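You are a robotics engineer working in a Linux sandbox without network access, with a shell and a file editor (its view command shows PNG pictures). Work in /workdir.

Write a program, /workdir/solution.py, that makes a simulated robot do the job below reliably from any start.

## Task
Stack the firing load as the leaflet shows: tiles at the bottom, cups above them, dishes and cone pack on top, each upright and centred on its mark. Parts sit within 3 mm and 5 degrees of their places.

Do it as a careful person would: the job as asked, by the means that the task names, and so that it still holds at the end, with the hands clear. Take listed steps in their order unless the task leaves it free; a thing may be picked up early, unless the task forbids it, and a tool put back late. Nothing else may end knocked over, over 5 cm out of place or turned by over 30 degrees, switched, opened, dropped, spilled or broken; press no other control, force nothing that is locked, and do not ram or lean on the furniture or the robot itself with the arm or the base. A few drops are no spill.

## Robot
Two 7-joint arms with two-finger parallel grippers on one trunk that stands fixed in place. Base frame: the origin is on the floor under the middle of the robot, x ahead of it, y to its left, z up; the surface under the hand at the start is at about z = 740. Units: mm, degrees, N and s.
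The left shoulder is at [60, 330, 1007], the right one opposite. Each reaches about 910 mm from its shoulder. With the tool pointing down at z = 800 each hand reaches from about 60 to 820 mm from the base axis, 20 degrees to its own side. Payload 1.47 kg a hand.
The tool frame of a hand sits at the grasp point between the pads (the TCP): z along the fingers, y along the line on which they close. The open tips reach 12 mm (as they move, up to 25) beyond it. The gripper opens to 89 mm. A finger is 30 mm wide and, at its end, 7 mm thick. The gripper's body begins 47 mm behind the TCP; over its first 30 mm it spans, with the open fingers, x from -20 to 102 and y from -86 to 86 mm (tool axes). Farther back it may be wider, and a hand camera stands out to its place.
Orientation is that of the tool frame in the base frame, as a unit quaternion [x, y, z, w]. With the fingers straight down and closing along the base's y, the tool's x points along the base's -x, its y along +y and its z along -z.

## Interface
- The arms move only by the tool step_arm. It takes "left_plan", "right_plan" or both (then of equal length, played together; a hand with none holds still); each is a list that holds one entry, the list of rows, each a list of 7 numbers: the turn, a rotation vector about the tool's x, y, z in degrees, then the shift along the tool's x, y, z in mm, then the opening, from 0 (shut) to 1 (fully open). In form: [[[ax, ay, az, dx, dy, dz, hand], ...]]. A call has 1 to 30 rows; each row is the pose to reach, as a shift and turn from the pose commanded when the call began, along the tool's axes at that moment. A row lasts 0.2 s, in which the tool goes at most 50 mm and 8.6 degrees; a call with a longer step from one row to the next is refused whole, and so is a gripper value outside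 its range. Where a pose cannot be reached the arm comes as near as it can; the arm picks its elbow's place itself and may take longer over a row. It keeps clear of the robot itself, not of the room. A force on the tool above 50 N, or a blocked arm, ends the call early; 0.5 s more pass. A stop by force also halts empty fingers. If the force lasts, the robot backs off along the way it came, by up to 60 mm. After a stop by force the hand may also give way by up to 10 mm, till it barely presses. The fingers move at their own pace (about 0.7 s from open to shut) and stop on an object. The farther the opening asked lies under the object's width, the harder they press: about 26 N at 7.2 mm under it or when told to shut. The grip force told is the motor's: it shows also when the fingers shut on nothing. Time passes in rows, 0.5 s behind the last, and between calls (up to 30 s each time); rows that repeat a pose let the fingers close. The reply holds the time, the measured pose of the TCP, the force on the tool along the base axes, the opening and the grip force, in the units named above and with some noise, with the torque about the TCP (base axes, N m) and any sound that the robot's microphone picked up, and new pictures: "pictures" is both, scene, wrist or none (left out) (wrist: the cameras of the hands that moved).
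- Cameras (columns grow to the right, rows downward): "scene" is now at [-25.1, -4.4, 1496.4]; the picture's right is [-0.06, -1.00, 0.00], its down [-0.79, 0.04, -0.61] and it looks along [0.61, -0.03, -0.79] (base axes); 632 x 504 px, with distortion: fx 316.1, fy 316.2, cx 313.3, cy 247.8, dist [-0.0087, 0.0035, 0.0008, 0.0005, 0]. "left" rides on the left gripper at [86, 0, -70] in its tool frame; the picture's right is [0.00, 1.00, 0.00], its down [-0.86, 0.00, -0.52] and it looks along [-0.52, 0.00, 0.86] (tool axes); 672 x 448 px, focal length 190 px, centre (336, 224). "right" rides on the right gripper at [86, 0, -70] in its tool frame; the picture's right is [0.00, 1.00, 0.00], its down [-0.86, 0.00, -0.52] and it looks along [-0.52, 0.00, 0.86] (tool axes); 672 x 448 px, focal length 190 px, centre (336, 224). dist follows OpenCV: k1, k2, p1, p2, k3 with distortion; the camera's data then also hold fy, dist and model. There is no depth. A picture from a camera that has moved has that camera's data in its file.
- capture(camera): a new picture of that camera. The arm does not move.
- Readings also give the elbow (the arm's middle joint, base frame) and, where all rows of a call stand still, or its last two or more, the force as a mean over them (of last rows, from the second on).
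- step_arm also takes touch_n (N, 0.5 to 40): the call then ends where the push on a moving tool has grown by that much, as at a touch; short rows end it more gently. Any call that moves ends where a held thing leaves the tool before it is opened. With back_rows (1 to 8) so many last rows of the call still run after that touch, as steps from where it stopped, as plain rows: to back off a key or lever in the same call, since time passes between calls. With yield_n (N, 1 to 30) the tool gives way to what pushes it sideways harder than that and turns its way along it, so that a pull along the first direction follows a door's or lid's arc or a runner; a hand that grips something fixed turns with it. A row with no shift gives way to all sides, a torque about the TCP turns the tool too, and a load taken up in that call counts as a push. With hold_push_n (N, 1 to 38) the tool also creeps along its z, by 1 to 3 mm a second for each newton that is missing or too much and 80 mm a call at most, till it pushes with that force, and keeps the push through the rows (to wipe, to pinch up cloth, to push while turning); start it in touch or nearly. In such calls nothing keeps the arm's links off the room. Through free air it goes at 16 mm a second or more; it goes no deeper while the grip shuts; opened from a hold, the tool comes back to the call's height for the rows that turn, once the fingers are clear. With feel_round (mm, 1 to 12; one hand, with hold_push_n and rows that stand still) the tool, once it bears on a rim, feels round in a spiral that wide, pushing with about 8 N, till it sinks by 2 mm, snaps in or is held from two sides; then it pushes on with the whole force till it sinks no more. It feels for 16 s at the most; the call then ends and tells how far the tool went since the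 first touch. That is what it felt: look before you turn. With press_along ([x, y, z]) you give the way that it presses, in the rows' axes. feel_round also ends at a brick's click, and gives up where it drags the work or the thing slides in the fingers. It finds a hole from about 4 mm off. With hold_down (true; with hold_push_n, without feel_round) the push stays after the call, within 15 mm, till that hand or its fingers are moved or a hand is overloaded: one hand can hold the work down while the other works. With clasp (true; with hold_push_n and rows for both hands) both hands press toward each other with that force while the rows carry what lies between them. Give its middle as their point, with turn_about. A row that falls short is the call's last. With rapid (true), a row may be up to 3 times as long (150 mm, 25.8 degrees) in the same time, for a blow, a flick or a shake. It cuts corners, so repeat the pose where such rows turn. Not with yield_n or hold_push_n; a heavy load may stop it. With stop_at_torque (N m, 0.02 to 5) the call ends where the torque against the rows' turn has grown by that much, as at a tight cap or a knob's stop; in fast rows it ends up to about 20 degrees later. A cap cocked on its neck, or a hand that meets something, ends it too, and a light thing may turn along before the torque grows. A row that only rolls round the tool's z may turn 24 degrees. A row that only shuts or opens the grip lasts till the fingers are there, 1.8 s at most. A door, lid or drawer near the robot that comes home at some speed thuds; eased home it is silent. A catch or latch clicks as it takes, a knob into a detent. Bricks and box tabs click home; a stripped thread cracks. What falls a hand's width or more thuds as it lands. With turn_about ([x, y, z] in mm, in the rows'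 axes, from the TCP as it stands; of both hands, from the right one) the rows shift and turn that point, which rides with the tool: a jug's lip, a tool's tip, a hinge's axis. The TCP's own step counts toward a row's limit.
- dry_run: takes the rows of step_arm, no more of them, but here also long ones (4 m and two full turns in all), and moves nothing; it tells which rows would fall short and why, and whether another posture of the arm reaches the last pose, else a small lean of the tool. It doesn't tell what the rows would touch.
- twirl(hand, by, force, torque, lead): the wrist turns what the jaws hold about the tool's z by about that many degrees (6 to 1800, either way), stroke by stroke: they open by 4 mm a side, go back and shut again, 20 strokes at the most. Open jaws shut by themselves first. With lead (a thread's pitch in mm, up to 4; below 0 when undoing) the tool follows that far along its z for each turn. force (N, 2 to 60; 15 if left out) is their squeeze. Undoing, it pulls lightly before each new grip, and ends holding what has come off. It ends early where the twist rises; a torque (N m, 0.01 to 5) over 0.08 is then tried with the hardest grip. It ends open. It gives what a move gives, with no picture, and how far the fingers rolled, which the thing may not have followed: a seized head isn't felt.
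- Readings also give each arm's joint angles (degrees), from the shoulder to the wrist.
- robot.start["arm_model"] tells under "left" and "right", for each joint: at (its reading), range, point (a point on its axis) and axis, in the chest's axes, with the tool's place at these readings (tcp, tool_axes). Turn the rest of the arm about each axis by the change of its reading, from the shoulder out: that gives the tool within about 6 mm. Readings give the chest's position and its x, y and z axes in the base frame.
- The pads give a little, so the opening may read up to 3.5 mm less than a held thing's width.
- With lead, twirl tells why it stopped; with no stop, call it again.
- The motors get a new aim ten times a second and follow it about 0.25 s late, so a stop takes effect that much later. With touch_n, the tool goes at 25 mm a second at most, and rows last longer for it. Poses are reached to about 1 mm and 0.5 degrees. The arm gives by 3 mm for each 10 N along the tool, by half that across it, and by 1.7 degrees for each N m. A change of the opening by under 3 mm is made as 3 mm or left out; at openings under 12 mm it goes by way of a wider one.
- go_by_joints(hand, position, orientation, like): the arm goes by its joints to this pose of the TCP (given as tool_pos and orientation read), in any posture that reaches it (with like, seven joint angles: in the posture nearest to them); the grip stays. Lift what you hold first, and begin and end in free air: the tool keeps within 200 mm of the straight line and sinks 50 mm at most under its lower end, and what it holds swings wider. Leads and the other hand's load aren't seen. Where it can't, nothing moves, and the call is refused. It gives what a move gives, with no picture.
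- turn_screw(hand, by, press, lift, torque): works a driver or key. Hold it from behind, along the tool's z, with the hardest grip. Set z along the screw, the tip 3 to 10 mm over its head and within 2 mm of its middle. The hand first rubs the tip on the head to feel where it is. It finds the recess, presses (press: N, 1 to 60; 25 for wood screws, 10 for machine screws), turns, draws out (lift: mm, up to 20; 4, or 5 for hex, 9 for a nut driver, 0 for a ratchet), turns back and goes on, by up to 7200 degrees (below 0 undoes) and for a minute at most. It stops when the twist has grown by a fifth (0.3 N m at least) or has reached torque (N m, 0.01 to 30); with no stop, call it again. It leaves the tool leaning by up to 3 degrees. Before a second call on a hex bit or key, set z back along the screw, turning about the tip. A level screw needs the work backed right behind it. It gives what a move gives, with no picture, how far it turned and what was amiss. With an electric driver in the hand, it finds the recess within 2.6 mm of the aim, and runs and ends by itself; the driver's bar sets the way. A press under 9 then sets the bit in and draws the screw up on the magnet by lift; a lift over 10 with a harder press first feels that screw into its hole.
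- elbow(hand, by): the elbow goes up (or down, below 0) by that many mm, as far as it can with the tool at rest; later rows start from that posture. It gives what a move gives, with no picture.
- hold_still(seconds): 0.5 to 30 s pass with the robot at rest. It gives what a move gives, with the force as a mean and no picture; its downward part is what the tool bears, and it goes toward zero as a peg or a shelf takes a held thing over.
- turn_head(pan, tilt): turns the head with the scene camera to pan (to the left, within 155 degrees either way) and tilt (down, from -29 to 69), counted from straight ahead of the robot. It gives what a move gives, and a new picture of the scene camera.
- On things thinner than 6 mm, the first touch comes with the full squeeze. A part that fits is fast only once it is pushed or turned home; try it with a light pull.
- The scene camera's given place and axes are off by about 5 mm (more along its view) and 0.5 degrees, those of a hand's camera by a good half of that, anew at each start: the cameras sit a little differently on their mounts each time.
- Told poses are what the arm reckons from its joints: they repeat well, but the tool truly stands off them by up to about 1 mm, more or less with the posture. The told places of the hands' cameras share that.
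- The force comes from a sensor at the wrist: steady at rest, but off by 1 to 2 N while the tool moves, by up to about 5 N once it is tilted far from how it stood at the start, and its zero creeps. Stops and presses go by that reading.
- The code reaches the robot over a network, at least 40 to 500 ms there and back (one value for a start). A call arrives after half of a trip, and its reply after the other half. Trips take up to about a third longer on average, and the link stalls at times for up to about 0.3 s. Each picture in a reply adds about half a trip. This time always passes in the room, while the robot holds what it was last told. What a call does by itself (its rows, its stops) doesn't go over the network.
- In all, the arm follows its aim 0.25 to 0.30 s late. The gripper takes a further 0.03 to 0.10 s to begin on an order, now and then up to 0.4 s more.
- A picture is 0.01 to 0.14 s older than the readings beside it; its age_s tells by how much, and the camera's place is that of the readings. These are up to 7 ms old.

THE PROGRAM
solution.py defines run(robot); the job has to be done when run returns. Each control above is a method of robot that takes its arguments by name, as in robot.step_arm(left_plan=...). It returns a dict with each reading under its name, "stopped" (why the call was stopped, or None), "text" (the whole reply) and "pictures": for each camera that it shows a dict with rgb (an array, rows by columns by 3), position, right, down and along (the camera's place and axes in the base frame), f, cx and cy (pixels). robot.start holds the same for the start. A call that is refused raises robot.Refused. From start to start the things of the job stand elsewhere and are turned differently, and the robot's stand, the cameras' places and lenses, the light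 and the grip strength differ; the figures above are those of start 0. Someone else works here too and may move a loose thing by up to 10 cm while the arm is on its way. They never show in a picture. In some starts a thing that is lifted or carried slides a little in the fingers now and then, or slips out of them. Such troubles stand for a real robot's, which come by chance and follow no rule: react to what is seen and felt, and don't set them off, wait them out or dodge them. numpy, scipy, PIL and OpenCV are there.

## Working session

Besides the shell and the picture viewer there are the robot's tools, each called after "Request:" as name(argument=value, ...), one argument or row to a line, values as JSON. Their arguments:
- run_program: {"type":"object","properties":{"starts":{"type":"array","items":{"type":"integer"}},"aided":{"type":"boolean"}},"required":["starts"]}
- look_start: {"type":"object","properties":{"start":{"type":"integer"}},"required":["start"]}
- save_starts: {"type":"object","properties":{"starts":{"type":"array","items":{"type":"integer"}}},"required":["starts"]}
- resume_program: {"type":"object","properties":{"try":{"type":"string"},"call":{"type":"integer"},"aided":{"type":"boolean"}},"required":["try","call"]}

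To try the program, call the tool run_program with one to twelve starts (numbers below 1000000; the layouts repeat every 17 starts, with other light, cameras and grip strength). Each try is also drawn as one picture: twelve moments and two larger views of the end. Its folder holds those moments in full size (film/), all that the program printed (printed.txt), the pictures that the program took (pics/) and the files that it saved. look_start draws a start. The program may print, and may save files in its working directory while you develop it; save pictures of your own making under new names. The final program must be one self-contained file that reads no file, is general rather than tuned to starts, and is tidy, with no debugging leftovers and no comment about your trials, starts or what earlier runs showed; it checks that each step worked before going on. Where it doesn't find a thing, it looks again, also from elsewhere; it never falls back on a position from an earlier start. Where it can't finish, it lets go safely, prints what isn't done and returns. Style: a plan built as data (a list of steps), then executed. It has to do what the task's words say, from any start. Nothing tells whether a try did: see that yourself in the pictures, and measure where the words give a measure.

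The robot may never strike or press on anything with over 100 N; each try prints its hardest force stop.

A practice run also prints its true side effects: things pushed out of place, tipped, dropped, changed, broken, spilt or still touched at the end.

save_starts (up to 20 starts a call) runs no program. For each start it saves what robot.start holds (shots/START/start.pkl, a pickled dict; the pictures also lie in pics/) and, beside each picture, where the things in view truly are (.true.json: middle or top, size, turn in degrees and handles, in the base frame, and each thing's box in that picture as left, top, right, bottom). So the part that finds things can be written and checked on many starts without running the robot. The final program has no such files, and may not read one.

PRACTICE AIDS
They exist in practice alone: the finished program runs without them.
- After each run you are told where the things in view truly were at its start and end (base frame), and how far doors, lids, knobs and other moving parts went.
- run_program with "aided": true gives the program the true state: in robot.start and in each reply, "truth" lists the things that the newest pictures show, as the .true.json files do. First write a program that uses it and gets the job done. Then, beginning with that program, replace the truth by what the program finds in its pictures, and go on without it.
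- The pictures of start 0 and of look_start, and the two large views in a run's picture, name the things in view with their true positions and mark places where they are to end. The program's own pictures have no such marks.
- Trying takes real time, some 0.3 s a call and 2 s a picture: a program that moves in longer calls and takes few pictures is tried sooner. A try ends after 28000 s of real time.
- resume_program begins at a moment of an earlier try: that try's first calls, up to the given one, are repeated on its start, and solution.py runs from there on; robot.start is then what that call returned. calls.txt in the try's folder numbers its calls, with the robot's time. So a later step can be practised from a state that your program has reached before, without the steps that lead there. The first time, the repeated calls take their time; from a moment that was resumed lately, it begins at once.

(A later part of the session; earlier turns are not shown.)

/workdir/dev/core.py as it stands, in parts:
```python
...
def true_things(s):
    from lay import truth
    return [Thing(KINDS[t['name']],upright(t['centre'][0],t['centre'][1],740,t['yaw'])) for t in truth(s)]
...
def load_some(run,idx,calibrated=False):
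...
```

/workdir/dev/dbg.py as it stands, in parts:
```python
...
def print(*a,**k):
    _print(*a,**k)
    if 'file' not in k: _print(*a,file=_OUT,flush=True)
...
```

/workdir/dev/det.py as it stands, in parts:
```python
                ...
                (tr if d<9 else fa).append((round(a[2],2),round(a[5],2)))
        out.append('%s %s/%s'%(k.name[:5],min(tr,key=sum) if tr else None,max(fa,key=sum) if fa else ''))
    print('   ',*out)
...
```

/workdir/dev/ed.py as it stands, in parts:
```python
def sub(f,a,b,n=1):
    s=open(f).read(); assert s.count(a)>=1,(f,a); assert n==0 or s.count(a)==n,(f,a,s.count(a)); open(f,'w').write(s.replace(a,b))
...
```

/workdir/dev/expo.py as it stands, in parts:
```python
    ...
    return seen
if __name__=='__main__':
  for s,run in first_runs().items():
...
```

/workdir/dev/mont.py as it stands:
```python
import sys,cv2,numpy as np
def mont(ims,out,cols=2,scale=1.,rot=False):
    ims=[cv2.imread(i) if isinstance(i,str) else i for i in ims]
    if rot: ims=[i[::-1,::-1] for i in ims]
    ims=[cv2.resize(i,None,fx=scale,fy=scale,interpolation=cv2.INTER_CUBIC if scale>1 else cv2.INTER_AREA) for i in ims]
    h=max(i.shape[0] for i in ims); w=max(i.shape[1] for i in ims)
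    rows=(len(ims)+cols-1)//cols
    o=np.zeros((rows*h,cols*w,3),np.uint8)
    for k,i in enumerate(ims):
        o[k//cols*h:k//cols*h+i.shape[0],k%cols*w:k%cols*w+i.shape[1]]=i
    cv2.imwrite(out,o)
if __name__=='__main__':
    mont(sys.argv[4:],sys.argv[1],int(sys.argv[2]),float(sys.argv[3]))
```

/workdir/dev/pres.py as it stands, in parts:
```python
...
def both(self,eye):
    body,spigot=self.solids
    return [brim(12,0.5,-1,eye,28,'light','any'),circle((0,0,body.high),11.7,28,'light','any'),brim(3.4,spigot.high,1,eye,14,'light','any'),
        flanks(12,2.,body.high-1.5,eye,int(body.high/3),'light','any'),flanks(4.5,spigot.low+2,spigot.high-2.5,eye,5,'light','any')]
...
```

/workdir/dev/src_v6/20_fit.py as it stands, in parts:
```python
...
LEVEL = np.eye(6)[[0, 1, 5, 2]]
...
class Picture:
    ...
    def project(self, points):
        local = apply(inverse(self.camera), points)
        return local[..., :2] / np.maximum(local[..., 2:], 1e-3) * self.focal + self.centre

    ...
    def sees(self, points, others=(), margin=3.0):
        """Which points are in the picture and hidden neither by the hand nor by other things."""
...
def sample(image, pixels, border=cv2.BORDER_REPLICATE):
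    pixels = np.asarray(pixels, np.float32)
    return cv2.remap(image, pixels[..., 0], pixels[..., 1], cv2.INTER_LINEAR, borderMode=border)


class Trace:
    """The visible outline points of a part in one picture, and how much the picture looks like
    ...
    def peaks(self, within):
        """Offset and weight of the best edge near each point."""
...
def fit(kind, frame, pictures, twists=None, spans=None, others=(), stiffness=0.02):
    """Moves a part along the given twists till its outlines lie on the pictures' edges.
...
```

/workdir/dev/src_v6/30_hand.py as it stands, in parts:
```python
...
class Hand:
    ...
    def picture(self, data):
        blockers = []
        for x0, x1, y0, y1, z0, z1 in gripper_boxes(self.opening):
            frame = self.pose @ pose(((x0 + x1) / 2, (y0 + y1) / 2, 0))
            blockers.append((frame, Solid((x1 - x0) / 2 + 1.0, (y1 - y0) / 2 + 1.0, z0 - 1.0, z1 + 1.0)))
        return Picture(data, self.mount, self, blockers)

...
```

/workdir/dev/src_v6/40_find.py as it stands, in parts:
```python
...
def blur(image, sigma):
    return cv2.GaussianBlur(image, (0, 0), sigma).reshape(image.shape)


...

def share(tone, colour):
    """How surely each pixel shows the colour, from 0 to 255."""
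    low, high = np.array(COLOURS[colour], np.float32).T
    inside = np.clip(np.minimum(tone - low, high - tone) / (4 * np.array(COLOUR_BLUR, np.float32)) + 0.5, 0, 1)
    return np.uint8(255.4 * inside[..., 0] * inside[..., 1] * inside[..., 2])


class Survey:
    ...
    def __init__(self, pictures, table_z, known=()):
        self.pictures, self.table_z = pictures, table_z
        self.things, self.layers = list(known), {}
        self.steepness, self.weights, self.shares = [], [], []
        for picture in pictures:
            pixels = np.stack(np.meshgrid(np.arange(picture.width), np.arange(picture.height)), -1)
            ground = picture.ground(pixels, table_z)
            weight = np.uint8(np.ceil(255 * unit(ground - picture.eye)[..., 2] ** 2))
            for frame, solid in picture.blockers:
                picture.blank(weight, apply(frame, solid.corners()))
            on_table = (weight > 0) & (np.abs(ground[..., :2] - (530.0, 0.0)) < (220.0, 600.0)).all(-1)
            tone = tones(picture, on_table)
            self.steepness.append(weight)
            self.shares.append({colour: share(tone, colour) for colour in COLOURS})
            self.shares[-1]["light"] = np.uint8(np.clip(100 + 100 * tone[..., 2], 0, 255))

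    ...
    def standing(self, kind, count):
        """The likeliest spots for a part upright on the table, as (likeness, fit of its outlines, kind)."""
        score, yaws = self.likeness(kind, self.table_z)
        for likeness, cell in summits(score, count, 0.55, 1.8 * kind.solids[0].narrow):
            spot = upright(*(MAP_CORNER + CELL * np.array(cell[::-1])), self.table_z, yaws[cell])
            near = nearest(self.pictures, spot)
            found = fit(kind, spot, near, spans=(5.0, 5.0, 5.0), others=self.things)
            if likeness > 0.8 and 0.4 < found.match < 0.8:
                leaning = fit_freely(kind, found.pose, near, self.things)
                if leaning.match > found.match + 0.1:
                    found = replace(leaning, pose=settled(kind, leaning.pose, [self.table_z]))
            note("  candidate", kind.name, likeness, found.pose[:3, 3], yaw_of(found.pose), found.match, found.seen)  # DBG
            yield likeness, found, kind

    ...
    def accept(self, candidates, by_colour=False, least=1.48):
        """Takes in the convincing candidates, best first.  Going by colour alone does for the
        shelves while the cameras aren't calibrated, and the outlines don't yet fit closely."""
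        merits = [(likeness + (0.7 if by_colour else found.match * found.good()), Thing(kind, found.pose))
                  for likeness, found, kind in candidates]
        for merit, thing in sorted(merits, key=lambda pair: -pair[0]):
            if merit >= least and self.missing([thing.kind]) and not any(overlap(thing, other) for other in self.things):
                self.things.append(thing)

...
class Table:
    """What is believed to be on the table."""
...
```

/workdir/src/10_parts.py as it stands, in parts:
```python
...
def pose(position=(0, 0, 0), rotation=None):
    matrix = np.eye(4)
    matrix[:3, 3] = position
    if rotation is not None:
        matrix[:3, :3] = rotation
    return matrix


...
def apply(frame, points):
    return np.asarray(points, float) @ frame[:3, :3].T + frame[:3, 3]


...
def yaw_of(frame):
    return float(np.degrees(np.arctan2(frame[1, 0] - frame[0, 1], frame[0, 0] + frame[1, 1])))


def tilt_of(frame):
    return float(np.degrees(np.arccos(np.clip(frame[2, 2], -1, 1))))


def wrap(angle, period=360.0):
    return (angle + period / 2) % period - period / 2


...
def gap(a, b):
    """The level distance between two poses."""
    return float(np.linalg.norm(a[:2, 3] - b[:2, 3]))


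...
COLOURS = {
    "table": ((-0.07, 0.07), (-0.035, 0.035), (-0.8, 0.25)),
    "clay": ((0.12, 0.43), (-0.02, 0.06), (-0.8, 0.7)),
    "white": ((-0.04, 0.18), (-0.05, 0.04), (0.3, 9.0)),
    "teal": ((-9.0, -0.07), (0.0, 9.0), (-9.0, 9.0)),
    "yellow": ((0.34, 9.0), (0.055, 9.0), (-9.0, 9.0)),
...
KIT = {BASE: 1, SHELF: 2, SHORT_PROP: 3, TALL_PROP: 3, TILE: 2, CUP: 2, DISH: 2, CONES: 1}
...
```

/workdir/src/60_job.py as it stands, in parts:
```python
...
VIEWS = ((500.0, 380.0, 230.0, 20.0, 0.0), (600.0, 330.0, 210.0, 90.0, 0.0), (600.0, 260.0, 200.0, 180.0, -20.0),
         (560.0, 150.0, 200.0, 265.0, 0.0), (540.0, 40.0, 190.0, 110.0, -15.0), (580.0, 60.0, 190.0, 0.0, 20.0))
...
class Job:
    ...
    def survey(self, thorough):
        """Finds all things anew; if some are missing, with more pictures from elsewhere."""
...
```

Request:
run_program(
  starts=[23,326,341,90001,348,302,328,332],
  aided=true,
)

```text
start 23: the program ran to its end; ended at 135 s after 49 calls; force stops 0; side effects: none; picture: runs/029_start23/film.png
truly, at the start (base frame, mm): bottom kiln shelf middle [596.0, 23.0, 750.0], turned -8.0 degrees; unfired pink tile middle [384.0, -135.0, 744.0], turned -83.0 degrees; unfired pink tile middle [353.0, -215.0, 744.0], turned 176.0 degrees; short kiln prop middle [441.0, 274.0, 761.0], turned 142.0 degrees; short kiln prop middle [392.0, 232.0, 761.0], turned -15.0 degrees; short kiln prop middle [342.0, 254.0, 761.0], turned -38.0 degrees; slotted kiln shelf middle [606.0, 258.0, 745.0], turned -91.0 degrees; unfired teal cup middle [622.0, -123.0, 762.0], turned 82.0 degrees; unfired teal cup middle [457.0, -128.0, 762.0], turned -120.0 degrees; tall kiln prop middle [412.0, 71.0, 776.0], turned 150.0 degrees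; tall kiln prop middle [439.0, 151.0, 776.0], turned 75.0 degrees; tall kiln prop middle [448.0, 399.0, 776.0], turned -158.0 degrees; slotted kiln shelf middle [649.0, -308.0, 745.0], turned -177.0 degrees; unfired yellow dish middle [430.0, -260.0, 750.0], turned 112.0 degrees; unfired yellow dish middle [396.0, -393.0, 750.0], turned -25.0 degrees; cone pack middle [427.0, -22.0, 758.0], turned 94.0 degrees
truly, at the end (base frame, mm): bottom kiln shelf middle [596.0, 23.0, 750.0], turned -8.0 degrees; unfired pink tile middle [384.0, -135.0, 744.0], turned -83.0 degrees; unfired pink tile middle [353.0, -215.0, 744.0], turned 176.0 degrees; short kiln prop middle [441.0, 274.0, 761.0], turned 142.0 degrees; short kiln prop middle [392.0, 232.0, 761.0], turned -15.0 degrees; short kiln prop middle [342.0, 254.0, 761.0], turned -38.0 degrees; slotted kiln shelf middle [606.0, 258.0, 745.0], turned -91.0 degrees; unfired teal cup middle [622.0, -123.0, 762.0], turned 82.0 degrees; unfired teal cup middle [457.0, -128.0, 762.0], turned -120.0 degrees; tall kiln prop middle [412.0, 71.0, 776.0], turned 150.0 degrees; tall kiln prop middle [439.0, 151.0, 776.0], turned 75.0 degrees; tall kiln prop middle [448.0, 399.0, 776.0], turned -158.0 degrees; slotted kiln shelf middle [649.0, -308.0, 745.0], turned -177.0 degrees; unfired yellow dish middle [430.0, -260.0, 750.0], turned 112.0 degrees; unfired yellow dish middle [396.0, -393.0, 750.0], turned -25.0 degrees; cone pack middle [427.0, -22.0, 758.0], turned 94.0 degrees
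Not done: the first tile on the bottom shelf.
cpu 1 pictures 20

start 326: the program ran to its end; ended at 152 s after 49 calls; force stops 0; side effects: none; picture: runs/029_start326/film.png
truly, at the start (base frame, mm): bottom kiln shelf middle [640.0, -93.0, 750.0], turned -91.0 degrees; unfired pink tile middle [483.0, -241.0, 744.0], turned 88.0 degrees; unfired pink tile middle [448.0, -311.0, 744.0], turned -96.0 degrees; short kiln prop middle [459.0, -100.0, 761.0], turned 117.0 degrees; short kiln prop middle [522.0, 213.0, 761.0], turned 75.0 degrees; short kiln prop middle [542.0, 136.0, 761.0], turned 125.0 degrees; slotted kiln shelf middle [712.0, 210.0, 745.0], turned -76.0 degrees; unfired teal cup middle [520.0, -154.0, 762.0], turned -80.0 degrees; unfired teal cup middle [569.0, -298.0, 762.0], turned -110.0 degrees; tall kiln prop middle [513.0, 321.0, 776.0], turned 166.0 degrees; tall kiln prop middle [474.0, 136.0, 776.0], turned -24.0 degrees; tall kiln prop middle [510.0, -37.0, 776.0], turned -25.0 degrees; slotted kiln shelf middle [702.0, -314.0, 745.0], turned -99.0 degrees; unfired yellow dish middle [492.0, -422.0, 750.0], turned -85.0 degrees; unfired yellow dish middle [576.0, -392.0, 750.0], turned -90.0 degrees; cone pack middle [527.0, 77.0, 758.0], turned 8.0 degrees
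truly, at the end (base frame, mm): bottom kiln shelf middle [640.0, -93.0, 750.0], turned -91.0 degrees; unfired pink tile middle [483.0, -241.0, 744.0], turned 88.0 degrees; unfired pink tile middle [448.0, -311.0, 744.0], turned -96.0 degrees; short kiln prop middle [459.0, -100.0, 761.0], turned 117.0 degrees; short kiln prop middle [522.0, 213.0, 761.0], turned 75.0 degrees; short kiln prop middle [542.0, 136.0, 761.0], turned 125.0 degrees; slotted kiln shelf middle [712.0, 210.0, 745.0], turned -76.0 degrees; unfired teal cup middle [520.0, -154.0, 762.0], turned -80.0 degrees; unfired teal cup middle [569.0, -298.0, 762.0], turned -110.0 degrees; tall kiln prop middle [513.0, 321.0, 776.0], turned 166.0 degrees; tall kiln prop middle [474.0, 136.0, 776.0], turned -24.0 degrees; tall kiln prop middle [510.0, -37.0, 776.0], turned -25.0 degrees; slotted kiln shelf middle [702.0, -314.0, 745.0], turned -99.0 degrees; unfired yellow dish middle [492.0, -422.0, 750.0], turned -85.0 degrees; unfired yellow dish middle [576.0, -392.0, 750.0], turned -90.0 degrees; cone pack middle [527.0, 77.0, 758.0], turned 8.0 degrees
Not done: the first tile on the bottom shelf.
cpu 1 pictures 20

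start 341: the program ran to its end; ended at 136 s after 49 calls; force stops 0; side effects: none; picture: runs/029_start341/film.png
truly, at the start (base frame, mm): bottom kiln shelf middle [588.0, -4.0, 750.0], turned 165.0 degrees; unfired pink tile middle [368.0, -198.0, 744.0], turned 21.0 degrees; unfired pink tile middle [399.0, -321.0, 744.0], turned -132.0 degrees; short kiln prop middle [411.0, -122.0, 761.0], turned 126.0 degrees; short kiln prop middle [361.0, 252.0, 761.0], turned -103.0 degrees; short kiln prop middle [437.0, 130.0, 761.0], turned -65.0 degrees; slotted kiln shelf middle [614.0, 247.0, 745.0], turned -90.0 degrees; unfired teal cup middle [470.0, -159.0, 762.0], turned -100.0 degrees; unfired teal cup middle [477.0, -273.0, 762.0], turned -91.0 degrees; tall kiln prop middle [496.0, 298.0, 776.0], turned -167.0 degrees; tall kiln prop middle [359.0, 361.0, 776.0], turned -82.0 degrees; tall kiln prop middle [389.0, 102.0, 776.0], turned -169.0 degrees; slotted kiln shelf middle [604.0, -254.0, 745.0], turned -83.0 degrees; unfired yellow dish middle [443.0, -462.0, 750.0], turned 45.0 degrees; unfired yellow dish middle [628.0, -464.0, 750.0], turned -158.0 degrees; cone pack middle [358.0, -69.0, 758.0], turned 78.0 degrees
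truly, at the end (base frame, mm): bottom kiln shelf middle [588.0, -4.0, 750.0], turned 165.0 degrees; unfired pink tile middle [368.0, -198.0, 744.0], turned 21.0 degrees; unfired pink tile middle [399.0, -321.0, 744.0], turned -132.0 degrees; short kiln prop middle [411.0, -122.0, 761.0], turned 126.0 degrees; short kiln prop middle [361.0, 252.0, 761.0], turned -103.0 degrees; short kiln prop middle [437.0, 130.0, 761.0], turned -65.0 degrees; slotted kiln shelf middle [614.0, 247.0, 745.0], turned -90.0 degrees; unfired teal cup middle [470.0, -159.0, 762.0], turned -100.0 degrees; unfired teal cup middle [477.0, -273.0, 762.0], turned -91.0 degrees; tall kiln prop middle [496.0, 298.0, 776.0], turned -167.0 degrees; tall kiln prop middle [359.0, 361.0, 776.0], turned -82.0 degrees; tall kiln prop middle [389.0, 102.0, 776.0], turned -169.0 degrees; slotted kiln shelf middle [604.0, -254.0, 745.0], turned -83.0 degrees; unfired yellow dish middle [443.0, -462.0, 750.0], turned 45.0 degrees; unfired yellow dish middle [628.0, -464.0, 750.0], turned -158.0 degrees; cone pack middle [358.0, -69.0, 758.0], turned 78.0 degrees
Not done: the first tile on the bottom shelf.
cpu 1 pictures 20

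start 90001: the program ran to its end; ended at 147 s after 49 calls; force stops 0; side effects: none; picture: runs/029_start90001/film.png
truly, at the start (base frame, mm): bottom kiln shelf middle [640.0, -93.0, 750.0], turned -91.0 degrees; unfired pink tile middle [483.0, -241.0, 744.0], turned 88.0 degrees; unfired pink tile middle [448.0, -311.0, 744.0], turned -96.0 degrees; short kiln prop middle [459.0, -100.0, 761.0], turned 117.0 degrees; short kiln prop middle [522.0, 213.0, 761.0], turned 75.0 degrees; short kiln prop middle [542.0, 136.0, 761.0], turned 125.0 degrees; slotted kiln shelf middle [712.0, 210.0, 745.0], turned -76.0 degrees; unfired teal cup middle [520.0, -154.0, 762.0], turned -80.0 degrees; unfired teal cup middle [569.0, -298.0, 762.0], turned -110.0 degrees; tall kiln prop middle [513.0, 321.0, 776.0], turned 166.0 degrees; tall kiln prop middle [474.0, 136.0, 776.0], turned -24.0 degrees; tall kiln prop middle [510.0, -37.0, 776.0], turned -25.0 degrees; slotted kiln shelf middle [702.0, -314.0, 745.0], turned -99.0 degrees; unfired yellow dish middle [492.0, -422.0, 750.0], turned -85.0 degrees; unfired yellow dish middle [576.0, -392.0, 750.0], turned -90.0 degrees; cone pack middle [527.0, 77.0, 758.0], turned 8.0 degrees
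truly, at the end (base frame, mm): bottom kiln shelf middle [640.0, -93.0, 750.0], turned -91.0 degrees; unfired pink tile middle [483.0, -241.0, 744.0], turned 88.0 degrees; unfired pink tile middle [448.0, -311.0, 744.0], turned -96.0 degrees; short kiln prop middle [459.0, -100.0, 761.0], turned 117.0 degrees; short kiln prop middle [522.0, 213.0, 761.0], turned 75.0 degrees; short kiln prop middle [542.0, 136.0, 761.0], turned 125.0 degrees; slotted kiln shelf middle [712.0, 210.0, 745.0], turned -76.0 degrees; unfired teal cup middle [520.0, -154.0, 762.0], turned -80.0 degrees; unfired teal cup middle [569.0, -298.0, 762.0], turned -110.0 degrees; tall kiln prop middle [513.0, 321.0, 776.0], turned 166.0 degrees; tall kiln prop middle [474.0, 136.0, 776.0], turned -24.0 degrees; tall kiln prop middle [510.0, -37.0, 776.0], turned -25.0 degrees; slotted kiln shelf middle [702.0, -314.0, 745.0], turned -99.0 degrees; unfired yellow dish middle [492.0, -422.0, 750.0], turned -85.0 degrees; unfired yellow dish middle [576.0, -392.0, 750.0], turned -90.0 degrees; cone pack middle [527.0, 77.0, 758.0], turned 8.0 degrees
Not done: the first tile on the bottom shelf.
cpu 1 pictures 20

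start 348: the program ran to its end; ended at 131 s after 49 calls; force stops 0; side effects: none; picture: runs/029_start348/film.png
truly, at the start (base frame, mm): bottom kiln shelf middle [580.0, -2.0, 750.0], turned -91.0 degrees; unfired pink tile middle [352.0, -164.0, 744.0], turned -8.0 degrees; unfired pink tile middle [354.0, -277.0, 744.0], turned 12.0 degrees; short kiln prop middle [374.0, -96.0, 761.0], turned -26.0 degrees; short kiln prop middle [414.0, 276.0, 761.0], turned -8.0 degrees; short kiln prop middle [505.0, 139.0, 761.0], turned 11.0 degrees; slotted kiln shelf middle [557.0, 292.0, 745.0], turned 53.0 degrees; unfired teal cup middle [467.0, -171.0, 762.0], turned -142.0 degrees; unfired teal cup middle [481.0, -276.0, 762.0], turned -126.0 degrees; tall kiln prop middle [393.0, 136.0, 776.0], turned -108.0 degrees; tall kiln prop middle [540.0, -202.0, 776.0], turned -46.0 degrees; tall kiln prop middle [371.0, 46.0, 776.0], turned 68.0 degrees; slotted kiln shelf middle [664.0, -365.0, 745.0], turned 100.0 degrees; unfired yellow dish middle [440.0, -458.0, 750.0], turned -145.0 degrees; unfired yellow dish middle [530.0, -387.0, 750.0], turned -78.0 degrees; cone pack middle [432.0, 78.0, 758.0], turned 93.0 degrees
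truly, at the end (base frame, mm): bottom kiln shelf middle [580.0, -2.0, 750.0], turned -91.0 degrees; unfired pink tile middle [352.0, -164.0, 744.0], turned -8.0 degrees; unfired pink tile middle [354.0, -277.0, 744.0], turned 12.0 degrees; short kiln prop middle [374.0, -96.0, 761.0], turned -26.0 degrees; short kiln prop middle [414.0, 276.0, 761.0], turned -8.0 degrees; short kiln prop middle [505.0, 139.0, 761.0], turned 11.0 degrees; slotted kiln shelf middle [557.0, 292.0, 745.0], turned 53.0 degrees; unfired teal cup middle [467.0, -171.0, 762.0], turned -142.0 degrees; unfired teal cup middle [481.0, -276.0, 762.0], turned -126.0 degrees; tall kiln prop middle [393.0, 136.0, 776.0], turned -108.0 degrees; tall kiln prop middle [540.0, -202.0, 776.0], turned -46.0 degrees; tall kiln prop middle [371.0, 46.0, 776.0], turned 68.0 degrees; slotted kiln shelf middle [664.0, -365.0, 745.0], turned 100.0 degrees; unfired yellow dish middle [440.0, -458.0, 750.0], turned -145.0 degrees; unfired yellow dish middle [530.0, -387.0, 750.0], turned -78.0 degrees; cone pack middle [432.0, 78.0, 758.0], turned 93.0 degrees
Not done: the first tile on the bottom shelf.
cpu 1 pictures 20

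start 302: the program ran to its end; ended at 129 s after 49 calls; force stops 0; side effects: none; picture: runs/029_start302/film.png
truly, at the start (base frame, mm): bottom kiln shelf middle [659.0, -20.0, 750.0], turned -90.0 degrees; unfired pink tile middle [507.0, -27.0, 744.0], turned -77.0 degrees; unfired pink tile middle [541.0, -110.0, 744.0], turned 167.0 degrees; short kiln prop middle [430.0, 161.0, 761.0], turned -164.0 degrees; short kiln prop middle [530.0, 254.0, 761.0], turned -158.0 degrees; short kiln prop middle [443.0, 326.0, 761.0], turned -77.0 degrees; slotted kiln shelf middle [697.0, 275.0, 745.0], turned -84.0 degrees; unfired teal cup middle [651.0, -206.0, 762.0], turned -95.0 degrees; unfired teal cup middle [573.0, -214.0, 762.0], turned -95.0 degrees; tall kiln prop middle [546.0, 32.0, 776.0], turned 113.0 degrees; tall kiln prop middle [473.0, 241.0, 776.0], turned -10.0 degrees; tall kiln prop middle [692.0, 111.0, 776.0], turned 77.0 degrees; slotted kiln shelf middle [800.0, -336.0, 745.0], turned 2.0 degrees; unfired yellow dish middle [476.0, -318.0, 750.0], turned 165.0 degrees; unfired yellow dish middle [612.0, -312.0, 750.0], turned -79.0 degrees; cone pack middle [551.0, 181.0, 758.0], turned 55.0 degrees
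truly, at the end (base frame, mm): bottom kiln shelf middle [659.0, -20.0, 750.0], turned -90.0 degrees; unfired pink tile middle [507.0, -27.0, 744.0], turned -77.0 degrees; unfired pink tile middle [541.0, -110.0, 744.0], turned 167.0 degrees; short kiln prop middle [430.0, 161.0, 761.0], turned -164.0 degrees; short kiln prop middle [530.0, 254.0, 761.0], turned -158.0 degrees; short kiln prop middle [443.0, 326.0, 761.0], turned -77.0 degrees; slotted kiln shelf middle [697.0, 275.0, 745.0], turned -84.0 degrees; unfired teal cup middle [651.0, -206.0, 762.0], turned -95.0 degrees; unfired teal cup middle [573.0, -214.0, 762.0], turned -95.0 degrees; tall kiln prop middle [546.0, 32.0, 776.0], turned 113.0 degrees; tall kiln prop middle [473.0, 241.0, 776.0], turned -10.0 degrees; tall kiln prop middle [692.0, 111.0, 776.0], turned 77.0 degrees; slotted kiln shelf middle [800.0, -336.0, 745.0], turned 2.0 degrees; unfired yellow dish middle [476.0, -318.0, 750.0], turned 165.0 degrees; unfired yellow dish middle [612.0, -312.0, 750.0], turned -79.0 degrees; cone pack middle [551.0, 181.0, 758.0], turned 55.0 degrees
Not done: the first tile on the bottom shelf.
cpu 1 pictures 20

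start 328: the program ran to its end; ended at 144 s after 49 calls; force stops 0; side effects: none; picture: runs/029_start328/film.png
truly, at the start (base frame, mm): bottom kiln shelf middle [511.0, -67.0, 750.0], turned -167.0 degrees; unfired pink tile middle [353.0, -228.0, 744.0], turned 36.0 degrees; unfired pink tile middle [501.0, -358.0, 744.0], turned 23.0 degrees; short kiln prop middle [335.0, -85.0, 761.0], turned -120.0 degrees; short kiln prop middle [468.0, 60.0, 761.0], turned -130.0 degrees; short kiln prop middle [346.0, 51.0, 761.0], turned 167.0 degrees; slotted kiln shelf middle [696.0, 269.0, 745.0], turned 0.0 degrees; unfired teal cup middle [447.0, -217.0, 762.0], turned -64.0 degrees; unfired teal cup middle [385.0, -306.0, 762.0], turned 104.0 degrees; tall kiln prop middle [503.0, 166.0, 776.0], turned 51.0 degrees; tall kiln prop middle [615.0, 66.0, 776.0], turned -131.0 degrees; tall kiln prop middle [550.0, 255.0, 776.0], turned -159.0 degrees; slotted kiln shelf middle [625.0, -311.0, 745.0], turned -90.0 degrees; unfired yellow dish middle [423.0, -474.0, 750.0], turned 30.0 degrees; unfired yellow dish middle [523.0, -513.0, 750.0], turned -44.0 degrees; cone pack middle [325.0, -141.0, 758.0], turned 177.0 degrees
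truly, at the end (base frame, mm): bottom kiln shelf middle [511.0, -67.0, 750.0], turned -167.0 degrees; unfired pink tile middle [353.0, -228.0, 744.0], turned 36.0 degrees; unfired pink tile middle [501.0, -358.0, 744.0], turned 23.0 degrees; short kiln prop middle [335.0, -85.0, 761.0], turned -120.0 degrees; short kiln prop middle [468.0, 60.0, 761.0], turned -130.0 degrees; short kiln prop middle [346.0, 51.0, 761.0], turned 167.0 degrees; slotted kiln shelf middle [696.0, 269.0, 745.0], turned 0.0 degrees; unfired teal cup middle [447.0, -217.0, 762.0], turned -64.0 degrees; unfired teal cup middle [385.0, -306.0, 762.0], turned 104.0 degrees; tall kiln prop middle [503.0, 166.0, 776.0], turned 51.0 degrees; tall kiln prop middle [615.0, 66.0, 776.0], turned -131.0 degrees; tall kiln prop middle [550.0, 255.0, 776.0], turned -159.0 degrees; slotted kiln shelf middle [625.0, -311.0, 745.0], turned -90.0 degrees; unfired yellow dish middle [423.0, -474.0, 750.0], turned 30.0 degrees; unfired yellow dish middle [523.0, -513.0, 750.0], turned -44.0 degrees; cone pack middle [325.0, -141.0, 758.0], turned 177.0 degrees
Not done: the first tile on the bottom shelf.
cpu 1 pictures 20

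start 332: the program ran to its end; ended at 132 s after 49 calls; force stops 0; side effects: none; picture: runs/029_start332/film.png
truly, at the start (base frame, mm): bottom kiln shelf middle [594.0, 67.0, 750.0], turned -174.0 degrees; unfired pink tile middle [420.0, -177.0, 744.0], turned 47.0 degrees; unfired pink tile middle [408.0, -265.0, 744.0], turned 43.0 degrees; short kiln prop middle [643.0, -107.0, 761.0], turned 106.0 degrees; short kiln prop middle [530.0, 203.0, 761.0], turned -147.0 degrees; short kiln prop middle [406.0, 171.0, 761.0], turned 32.0 degrees; slotted kiln shelf middle [651.0, 306.0, 745.0], turned 91.0 degrees; unfired teal cup middle [529.0, -152.0, 762.0], turned -120.0 degrees; unfired teal cup middle [545.0, -275.0, 762.0], turned -127.0 degrees; tall kiln prop middle [619.0, -53.0, 776.0], turned -10.0 degrees; tall kiln prop middle [472.0, -74.0, 776.0], turned -57.0 degrees; tall kiln prop middle [456.0, 118.0, 776.0], turned 76.0 degrees; slotted kiln shelf middle [679.0, -286.0, 745.0], turned 88.0 degrees; unfired yellow dish middle [407.0, -427.0, 750.0], turned 88.0 degrees; unfired yellow dish middle [497.0, -401.0, 750.0], turned 52.0 degrees; cone pack middle [391.0, -40.0, 758.0], turned 9.0 degrees
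truly, at the end (base frame, mm): bottom kiln shelf middle [594.0, 67.0, 750.0], turned -174.0 degrees; unfired pink tile middle [420.0, -177.0, 744.0], turned 47.0 degrees; unfired pink tile middle [408.0, -265.0, 744.0], turned 43.0 degrees; short kiln prop middle [643.0, -107.0, 761.0], turned 106.0 degrees; short kiln prop middle [530.0, 203.0, 761.0], turned -147.0 degrees; short kiln prop middle [406.0, 171.0, 761.0], turned 32.0 degrees; slotted kiln shelf middle [651.0, 306.0, 745.0], turned 91.0 degrees; unfired teal cup middle [529.0, -152.0, 762.0], turned -120.0 degrees; unfired teal cup middle [545.0, -275.0, 762.0], turned -127.0 degrees; tall kiln prop middle [619.0, -53.0, 776.0], turned -10.0 degrees; tall kiln prop middle [472.0, -74.0, 776.0], turned -57.0 degrees; tall kiln prop middle [456.0, 118.0, 776.0], turned 76.0 degrees; slotted kiln shelf middle [679.0, -286.0, 745.0], turned 88.0 degrees; unfired yellow dish middle [407.0, -427.0, 750.0], turned 88.0 degrees; unfired yellow dish middle [497.0, -401.0, 750.0], turned 52.0 degrees; cone pack middle [391.0, -40.0, 758.0], turned 9.0 degrees
Not done: the first tile on the bottom shelf.
cpu 1 pictures 20
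```

```bash
cd /workdir && python3 - <<'E'
import sys,glob; sys.path.insert(0,'dev')
from mont import mont
import cv2
def pic(s,i):
    fs=sorted(x for x in glob.glob(f'runs/029_start{s}/pics/*.png') if '/000_' not in x); return cv2.imread(fs[i])[:330]
mont([pic(23,7),pic(23,10),pic(326,7),pic(326,11),pic(341,1),pic(341,4)],'dev/a.png',2,1.15,True)
E
```

```text
(no output)
```

View /workdir/dev/a.png

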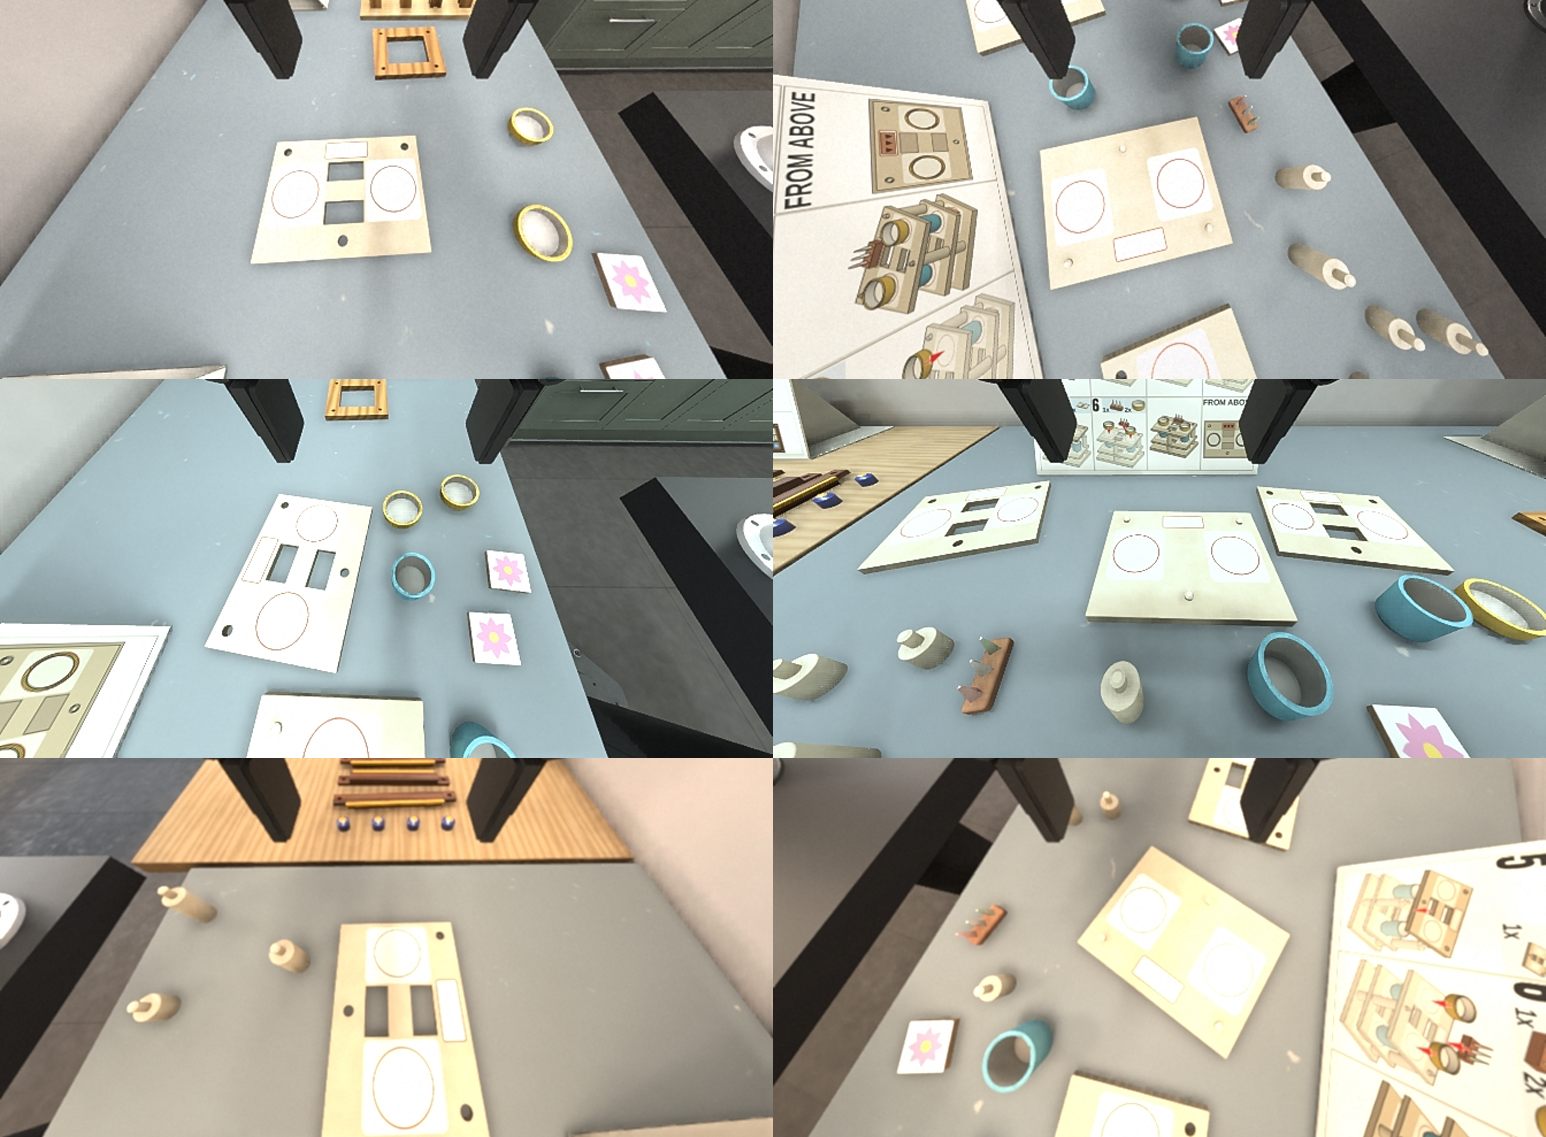

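```bash
cd /workdir && python3 dev/build.py final && cat > /tmp/e.py <<'E'
import sys; sys.path.insert(0,'dev')
from ed import *
F='src/40_find.py'
sub(F,'''def share(tone, colour):''','''def unclipped(tone, picture):
    """The tones with overexposed pale pixels put right: by their blue they are clay or white, and
    where that is clipped too early to tell, they count as both."""
    smooth = blur(picture.rgb.astype(np.float32), 0.7)
    full = smooth / np.percentile(smooth[::3, ::3], 99.7, axis=(0, 1))
    warmth, greenness, lightness = np.moveaxis(tone, -1, 0)
    pale = (full[..., :2].max(-1) > 0.88) & (lightness > 0.1) & (np.abs(warmth - 0.05) < 0.35) & (np.abs(greenness - 0.03) < 0.09)
    blue = lightness - warmth / 2 - greenness / 3
    warmth = np.select([blue > 0.42, full[..., 2] > 0.94], [0.07, 0.15], 0.27)
    return np.where(pale[..., None], np.float32(warmth[..., None] * (1, 0, 0) + (0.0, 0.01, 0.5)), tone)


def share(tone, colour):''')
sub(F,'''            self.shares.append({colour: share(tone, colour) for colour in COLOURS})
''','''            true_tone = unclipped(tone, picture)
            self.shares.append({colour: share(true_tone, colour) for colour in COLOURS})
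''')
E
python3 /tmp/e.py && cat > dev/expotest.py <<'E'
"""first survey, offline: expotest.py MOD RUN...  MOD: none | gain:R,G,B (applied as a camera gain, then clipped)"""
import sys; sys.path.insert(0,'/workdir/dev')
from core import *
import core,time
cv2.setNumThreads(1)
log=[]
core.note=lambda *a:log.append(a)
def expose(P,mod):
    """table brought to the given colour"""
    if mod=='none': return
    want=np.array([float(x) for x in mod.split(',')])
    for h in ('left','right'):
        Q=[p for p in P if p.entry['hand']==h]
        if not Q: continue
        g=want/TABLE[h]
        for p in Q:
            p.rgb=np.uint8(np.clip(p.rgb*g,0,255))
def table_colour(P,T):
    out={}
    for h in ('left','right'):
        V=[]
        for p in P:
            if p.entry['hand']!=h: continue
            for t in T:
                if isinstance(t.kind,Shelf):
                    q=apply(t.pose,t.kind.patches[6].points*(1.05,1.05,0)); ok=p.sees(q,[o for o in T if o is not t])&(np.linalg.norm(q-p.eye,axis=1)<450)
                    if ok.any(): V.append(sample(p.rgb,p.project(q[ok])[None])[0])
        out[h]=np.median(np.vstack(V),0)
    return out
if __name__=='__main__':
  for run in sys.argv[2:]:
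    P,H=load_some(run,range(12)); s=int(run.split('start')[-1]); T=true_things(s%17)
    TABLE=table_colour(P,T); expose(P,sys.argv[1])
    t0=time.process_time(); log.clear()
    job=Job.__new__(Job); job.table=Table(); job.calibrated=False; job.done={}; job.base=None; job.hands=list(H.values())
    more=[]
    job.look_round=lambda views:(P if views is VIEWS else more.append(1) or [])
    try: job.survey(False)
    except Exception as e: print('==',s,'FAIL',repr(e))
    S=job.table; err=[(0,0)]
    for f in S.things:
        t=min((t for t in T if t.kind is f.kind),key=lambda t:gap(t.pose,f.pose))
        err.append((gap(t.pose,f.pose),abs(wrap(yaw_of(t.pose)-yaw_of(f.pose),f.kind.symmetry)) if f.kind.symmetry else 0))
    cal=[a for a in log if a[0]=='calibrated']
    print('==',s,'z %.1f'%S.z,[(t.kind.name,round(tilt_of(t.pose))) for t in S.things if t.fallen],len(S.things),'MORE'*len(more),'worst',np.max(err,0),'rows',cal[-1][-2] if cal else None,'bulk',int((S.bulk[100:620,50:240]>0).sum()))
    out=[]; i0=max([i for i,a in enumerate(log) if a[0]=='calibrated']+[0])
    for k in KIT:
        tr=[];fa=[]
        for a in log[i0:]:
            if a[0]=='  candidate' and a[1]==k.name:
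                d=min(np.linalg.norm(t.pose[:2,3]-a[3][:2]) for t in T if t.kind is k)
                (tr if d<9 else fa).append((round(a[2],2),round(a[5],2)))
        out.append('%s %s/%s'%(k.name[:4],'%.2f+%.2f'%min(tr,key=sum) if tr else None,'%.2f'%sum(max(fa,key=sum)) if fa else ''))
    print('   ',*out,flush=True)
E
export OMP_NUM_THREADS=1; (python3 dev/expotest.py none runs/023_start121 runs/023_start122 runs/029_start23 runs/029_start326 runs/029_start341 > /tmp/o1.txt 2>&1 &) ; python3 dev/expotest.py none runs/029_start90001 runs/029_start348 runs/029_start302 runs/029_start328 runs/029_start332 runs/017_start47 > /tmp/o2.txt 2>&1; sleep 5; cat /tmp/o1.txt /tmp/o2.txt
```

```text
2112 lines
== 121 z 740.0 [] 16  worst [1.5  0.63] rows 16 bulk 3101
    bott 0.75+1.00/0.95 slot 0.91+0.89/0.88 shor 1.03+0.89/1.31 tall 0.82+0.93/1.22 tile 0.89+0.87/ cup 0.98+0.85/ dish 0.87+0.82/0.79 cone 0.98+0.89/1.05
== 122 z 739.9 [] 16  worst [1.75 0.62] rows 27 bulk 8799
    bott 0.88+0.96/0.98 slot 0.86+0.89/ shor 1.02+0.87/1.31 tall 0.88+0.89/1.09 tile 0.93+0.92/ cup 1.01+0.85/ dish 1.01+0.77/ cone 1.06+0.86/1.20
== 23 z 740.5 [] 16  worst [1.25 0.66] rows 19 bulk 3620
    bott 0.91+0.99/0.92 slot 0.83+0.98/0.80 shor 0.87+0.95/1.36 tall 0.94+0.96/1.13 tile 0.95+0.98/ cup 1.08+0.86/ dish 1.04+0.91/0.76 cone 1.08+0.97/1.10
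== 326 z 740.5 [] 16  worst [1.9  0.47] rows 26 bulk 8772
    bott 0.83+0.99/0.86 slot 0.87+0.88/ shor 1.06+0.91/1.32 tall 0.96+0.90/1.14 tile 0.91+0.97/ cup 1.00+0.92/ dish 1.02+0.76/0.78 cone 1.10+0.85/1.40
== 341 z 740.6 [] 16  worst [1.63 0.8 ] rows 28 bulk 7271
    bott 0.92+0.89/0.92 slot 0.93+0.88/0.75 shor 1.02+0.90/1.27 tall 0.94+0.91/1.10 tile 0.80+0.84/ cup 1.02+0.95/ dish 1.10+0.86/ cone 1.12+0.96/1.39
== 90001 z 740.4 [] 15 MORE worst [1.3  1.49] rows 8 bulk 10718
    bott 0.66+0.94/0.95 slot 0.69+0.67/ shor 1.03+0.73/1.27 tall 0.92+0.79/1.16 tile 0.87+0.92/ cup 0.95+0.93/ dish 1.12+0.85/ cone 1.07+0.81/1.37
== 348 z 740.2 [] 16  worst [1.39 0.48] rows 25 bulk 7346
    bott 0.89+1.00/0.95 slot 0.94+0.96/ shor 1.06+0.92/1.32 tall 0.81+0.98/1.13 tile 0.95+0.94/ cup 1.13+0.73/ dish 1.15+0.71/ cone 1.03+0.95/1.36
== 302 z 740.3 [] 16  worst [1.45 0.58] rows 14 bulk 5384
    bott 0.74+0.86/1.00 slot 0.86+0.84/ shor 1.03+0.86/1.27 tall 0.94+0.78/1.20 tile 0.90+0.80/ cup 0.95+0.71/ dish 1.09+0.76/0.76 cone 1.11+0.81/1.36
== 328 z 741.1 [] 16  worst [1.02 0.57] rows 24 bulk 12146
    bott 0.96+0.99/0.95 slot 0.92+0.99/ shor 0.84+0.92/1.33 tall 0.93+0.93/1.04 tile 0.97+0.93/ cup 1.11+0.89/ dish 1.09+0.86/ cone 1.01+0.80/0.92
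== 332 z 740.2 [('cone pack', 16)] 16  worst [1.8  0.58] rows 24 bulk 6445
    bott 0.94+1.00/0.98 slot 0.94+1.00/0.72 shor 1.00+0.95/1.30 tall 0.82+0.95/1.11 tile 0.98+0.99/ cup 1.10+0.86/ dish 1.16+0.73/ cone 1.09+0.79/0.87
== 47 z 740.1 [] 16  worst [2.56 0.39] rows 24 bulk 5521
    bott 0.95+1.00/1.06 slot 0.87+0.96/0.74 shor 0.99+0.88/1.27 tall 0.90+0.88/1.26 tile 0.97+0.97/ cup 1.10+0.92/ dish 1.17+0.85/ cone 1.10+0.85/1.04
```

```bash
cd /workdir && export OMP_NUM_THREADS=1 && cat > dev/ringq.py <<'E'
import sys; sys.path.insert(0,'/workdir/dev')
from core import *
ims=[]
for run in sys.argv[1:]:
    P,H=load_some(run,range(12)); s=int(run.split('start')[-1]); T=true_things(s%17); print(run)
    for p in P:
        for t in T:
            if not isinstance(t.kind,Shelf) or np.linalg.norm(p.eye-t.middle)>380: continue
            f=fit(t.kind,t.pose,[p],LEVEL,(10,10,2.),[o for o in T if o is not t])
            if f.seen<.5: continue
            tr=Trace(p,t.kind,f.pose,[o for o in T if o is not t],3.); off,w=tr.peaks(1.); r=tr.response[:,len(tr.offsets)//2-2:len(tr.offsets)//2+3].max(1)
            L=tr.local; ringm=np.abs(np.hypot(np.abs(L[:,0])-59,L[:,1])-27.3)<.1; rect=(np.abs(L[:,0])<28.5)&(L[:,1]>41)&(L[:,1]<65); out=(np.abs(L[:,0])>94)|(np.abs(L[:,1])>69); slot=~(ringm|rect|out)
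            print('  ',p.index,t.kind.name[:4],'%.0f'%np.linalg.norm(p.eye-t.middle),'match %.2f'%f.match,*['%s %.1f/%.2f'%(n,np.median(r[m]),np.mean(np.abs(off[m])<.9)) for n,m in (('ring',ringm),('rect',rect),('out',out),('slot',slot)) if m.any()])
E
python3 dev/ringq.py runs/029_start90001 runs/029_start302 runs/023_start121 runs/023_start120
```

```text
runs/029_start90001
   1 slot 298 match 1.00 ring 17.8/1.00 rect 16.8/1.00 out 34.8/1.00 slot 45.8/1.00
   2 slot 299 match 0.76 ring 1.3/0.84 rect 3.6/1.00 out 26.6/1.00 slot 35.3/1.00
   3 slot 303 match 1.00 ring 16.3/1.00 rect 16.2/1.00 out 34.7/1.00 slot 48.6/1.00
   4 bott 293 match 0.99 ring 10.1/1.00 rect 13.6/1.00 out 33.9/0.98
   5 bott 314 match 0.84 ring 6.2/1.00 rect 2.8/0.81 out 38.3/1.00
   5 slot 358 match 0.69 ring 1.3/0.80 rect -7.6/0.31 out 31.9/1.00 slot 45.2/1.00
   7 slot 301 match 1.00 ring 59.5/1.00 rect 41.6/1.00 out 44.2/1.00 slot 62.6/1.00
   8 bott 333 match 1.00 ring 54.1/1.00 rect 43.2/1.00 out 43.0/1.00
   8 slot 298 match 1.00 ring 57.9/1.00 rect 48.9/1.00 out 43.5/1.00 slot 56.8/1.00
   9 bott 308 match 1.00 ring 50.2/1.00 rect 39.6/1.00 out 43.0/1.00
   10 bott 306 match 1.00 ring 48.6/1.00 rect 37.2/1.00 out 42.8/1.00
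   11 bott 277 match 1.00 ring 50.0/1.00 rect 30.1/1.00 out 41.7/1.00
runs/029_start302
   1 slot 292 match 1.00 ring 39.5/1.00 rect 28.2/1.00 out 31.5/1.00 slot 44.0/1.00
   2 slot 292 match 1.00 ring 36.8/1.00 rect 32.9/1.00 out 32.3/1.00 slot 42.9/1.00
   3 bott 378 match 0.94 ring 25.2/0.98 rect 18.2/0.54 out 31.6/0.98
   3 slot 297 match 1.00 ring 44.1/1.00 rect 35.7/1.00 out 34.0/1.00 slot 45.7/1.00
   4 bott 289 match 1.00 ring 40.3/1.00 rect 32.5/1.00 out 32.7/1.00
   5 bott 298 match 1.00 ring 32.2/1.00 rect 16.9/1.00 out 30.8/1.00
   7 slot 353 match 1.00 ring 17.4/1.00 rect 25.4/1.00 out 40.2/1.00 slot 55.7/1.00
   8 bott 376 match 1.00 ring 14.5/1.00 rect 21.6/1.00 out 36.9/1.00
   8 slot 332 match 1.00 ring 22.4/1.00 rect 23.9/1.00 out 40.9/1.00 slot 54.1/1.00
   9 bott 352 match 0.86 ring 4.7/0.94 rect 8.9/0.97 out 36.5/0.99
   10 bott 293 match 0.98 ring 8.7/1.00 rect 12.8/1.00 out 34.1/1.00
   11 bott 289 match 0.99 ring 13.2/1.00 rect 10.5/1.00 out 35.6/1.00
runs/023_start121
   1 slot 304 match 1.00 ring 37.5/1.00 rect 25.7/1.00 out 34.9/1.00 slot 47.7/1.00
   2 bott 328 match 1.00 ring 32.4/1.00 rect 25.6/1.00 out 31.9/1.00
   2 slot 306 match 1.00 ring 33.4/1.00 rect 29.3/1.00 out 32.1/1.00 slot 38.4/1.00
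   3 bott 307 match 1.00 ring 32.9/1.00 rect 30.5/1.00 out 35.6/1.00
   4 bott 313 match 1.00 ring 32.3/1.00 rect 26.8/1.00 out 32.7/1.00
   4 slot 316 match 1.00 ring 40.0/1.00 rect 34.4/1.00 out 35.1/1.00 slot 49.9/1.00
   5 bott 287 match 1.00 ring 31.0/1.00 rect 32.7/1.00 out 31.1/1.00
   5 slot 354 match 0.96 ring 26.8/1.00 rect 8.7/0.81 out 33.4/1.00 slot 50.7/1.00
   8 slot 313 match 1.00 ring 33.3/1.00 rect 33.0/1.00 out 36.0/1.00 slot 42.8/1.00
   9 slot 298 match 1.00 ring 36.1/1.00 rect 28.7/1.00 out 37.3/1.00 slot 62.9/1.00
   10 bott 299 match 1.00 ring 40.0/1.00 rect 35.7/1.00 out 36.7/1.00
   10 slot 335 match 1.00 ring 31.8/1.00 rect 26.5/1.00 out 36.9/1.00 slot 52.0/1.00
   11 bott 327 match 1.00 ring 27.1/1.00 rect 33.1/1.00 out 32.8/1.00
   11 slot 302 match 0.95 ring 27.9/1.00 rect 7.4/0.69 out 35.0/1.00 slot 54.7/1.00
runs/023_start120
   0 slot 367 match 0.98 ring 23.3/1.00 rect 3.8/1.00 out 31.1/1.00 slot 44.2/1.00
   1 slot 274 match 1.00 ring 34.8/1.00 rect 27.5/1.00 out 32.6/1.00 slot 39.7/1.00
   2 slot 294 match 1.00 ring 26.2/1.00 rect 22.5/1.00 out 27.5/1.00 slot 37.8/1.00
   3 bott 357 match 1.00 ring 16.2/1.00 rect 12.1/1.00 out 30.0/1.00
   3 slot 269 match 1.00 ring 32.2/1.00 rect 30.4/1.00 out 33.1/1.00 slot 41.6/1.00
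   4 bott 274 match 1.00 ring 29.0/1.00 rect 24.6/1.00 out 28.5/1.00
   5 bott 254 match 0.99 ring 34.1/1.00 rect 28.6/1.00 out 27.0/0.97
   5 slot 321 match 0.99 ring 26.1/1.00 rect 9.8/1.00 out 28.0/1.00 slot 40.6/1.00
   6 slot 362 match 1.00 ring 30.4/1.00 rect 7.6/1.00 out 32.8/1.00 slot 46.7/1.00
   7 slot 276 match 1.00 ring 42.0/1.00 rect 32.4/1.00 out 29.2/1.00 slot 35.6/1.00
   8 slot 296 match 1.00 ring 33.3/1.00 rect 28.2/1.00 out 30.5/1.00 slot 39.3/1.00
   9 bott 352 match 1.00 ring 23.2/1.00 rect 19.2/1.00 out 27.0/1.00
   9 slot 269 match 1.00 ring 38.5/1.00 rect 33.0/1.00 out 27.8/1.00 slot 34.4/1.00
   10 bott 276 match 1.00 ring 36.1/1.00 rect 25.7/1.00 out 31.4/1.00
   11 bott 254 match 1.00 ring 39.2/1.00 rect 33.2/1.00 out 29.9/1.00
   11 slot 322 match 1.00 ring 33.8/1.00 rect 19.6/1.00 out 32.2/1.00 slot 46.1/1.00
```

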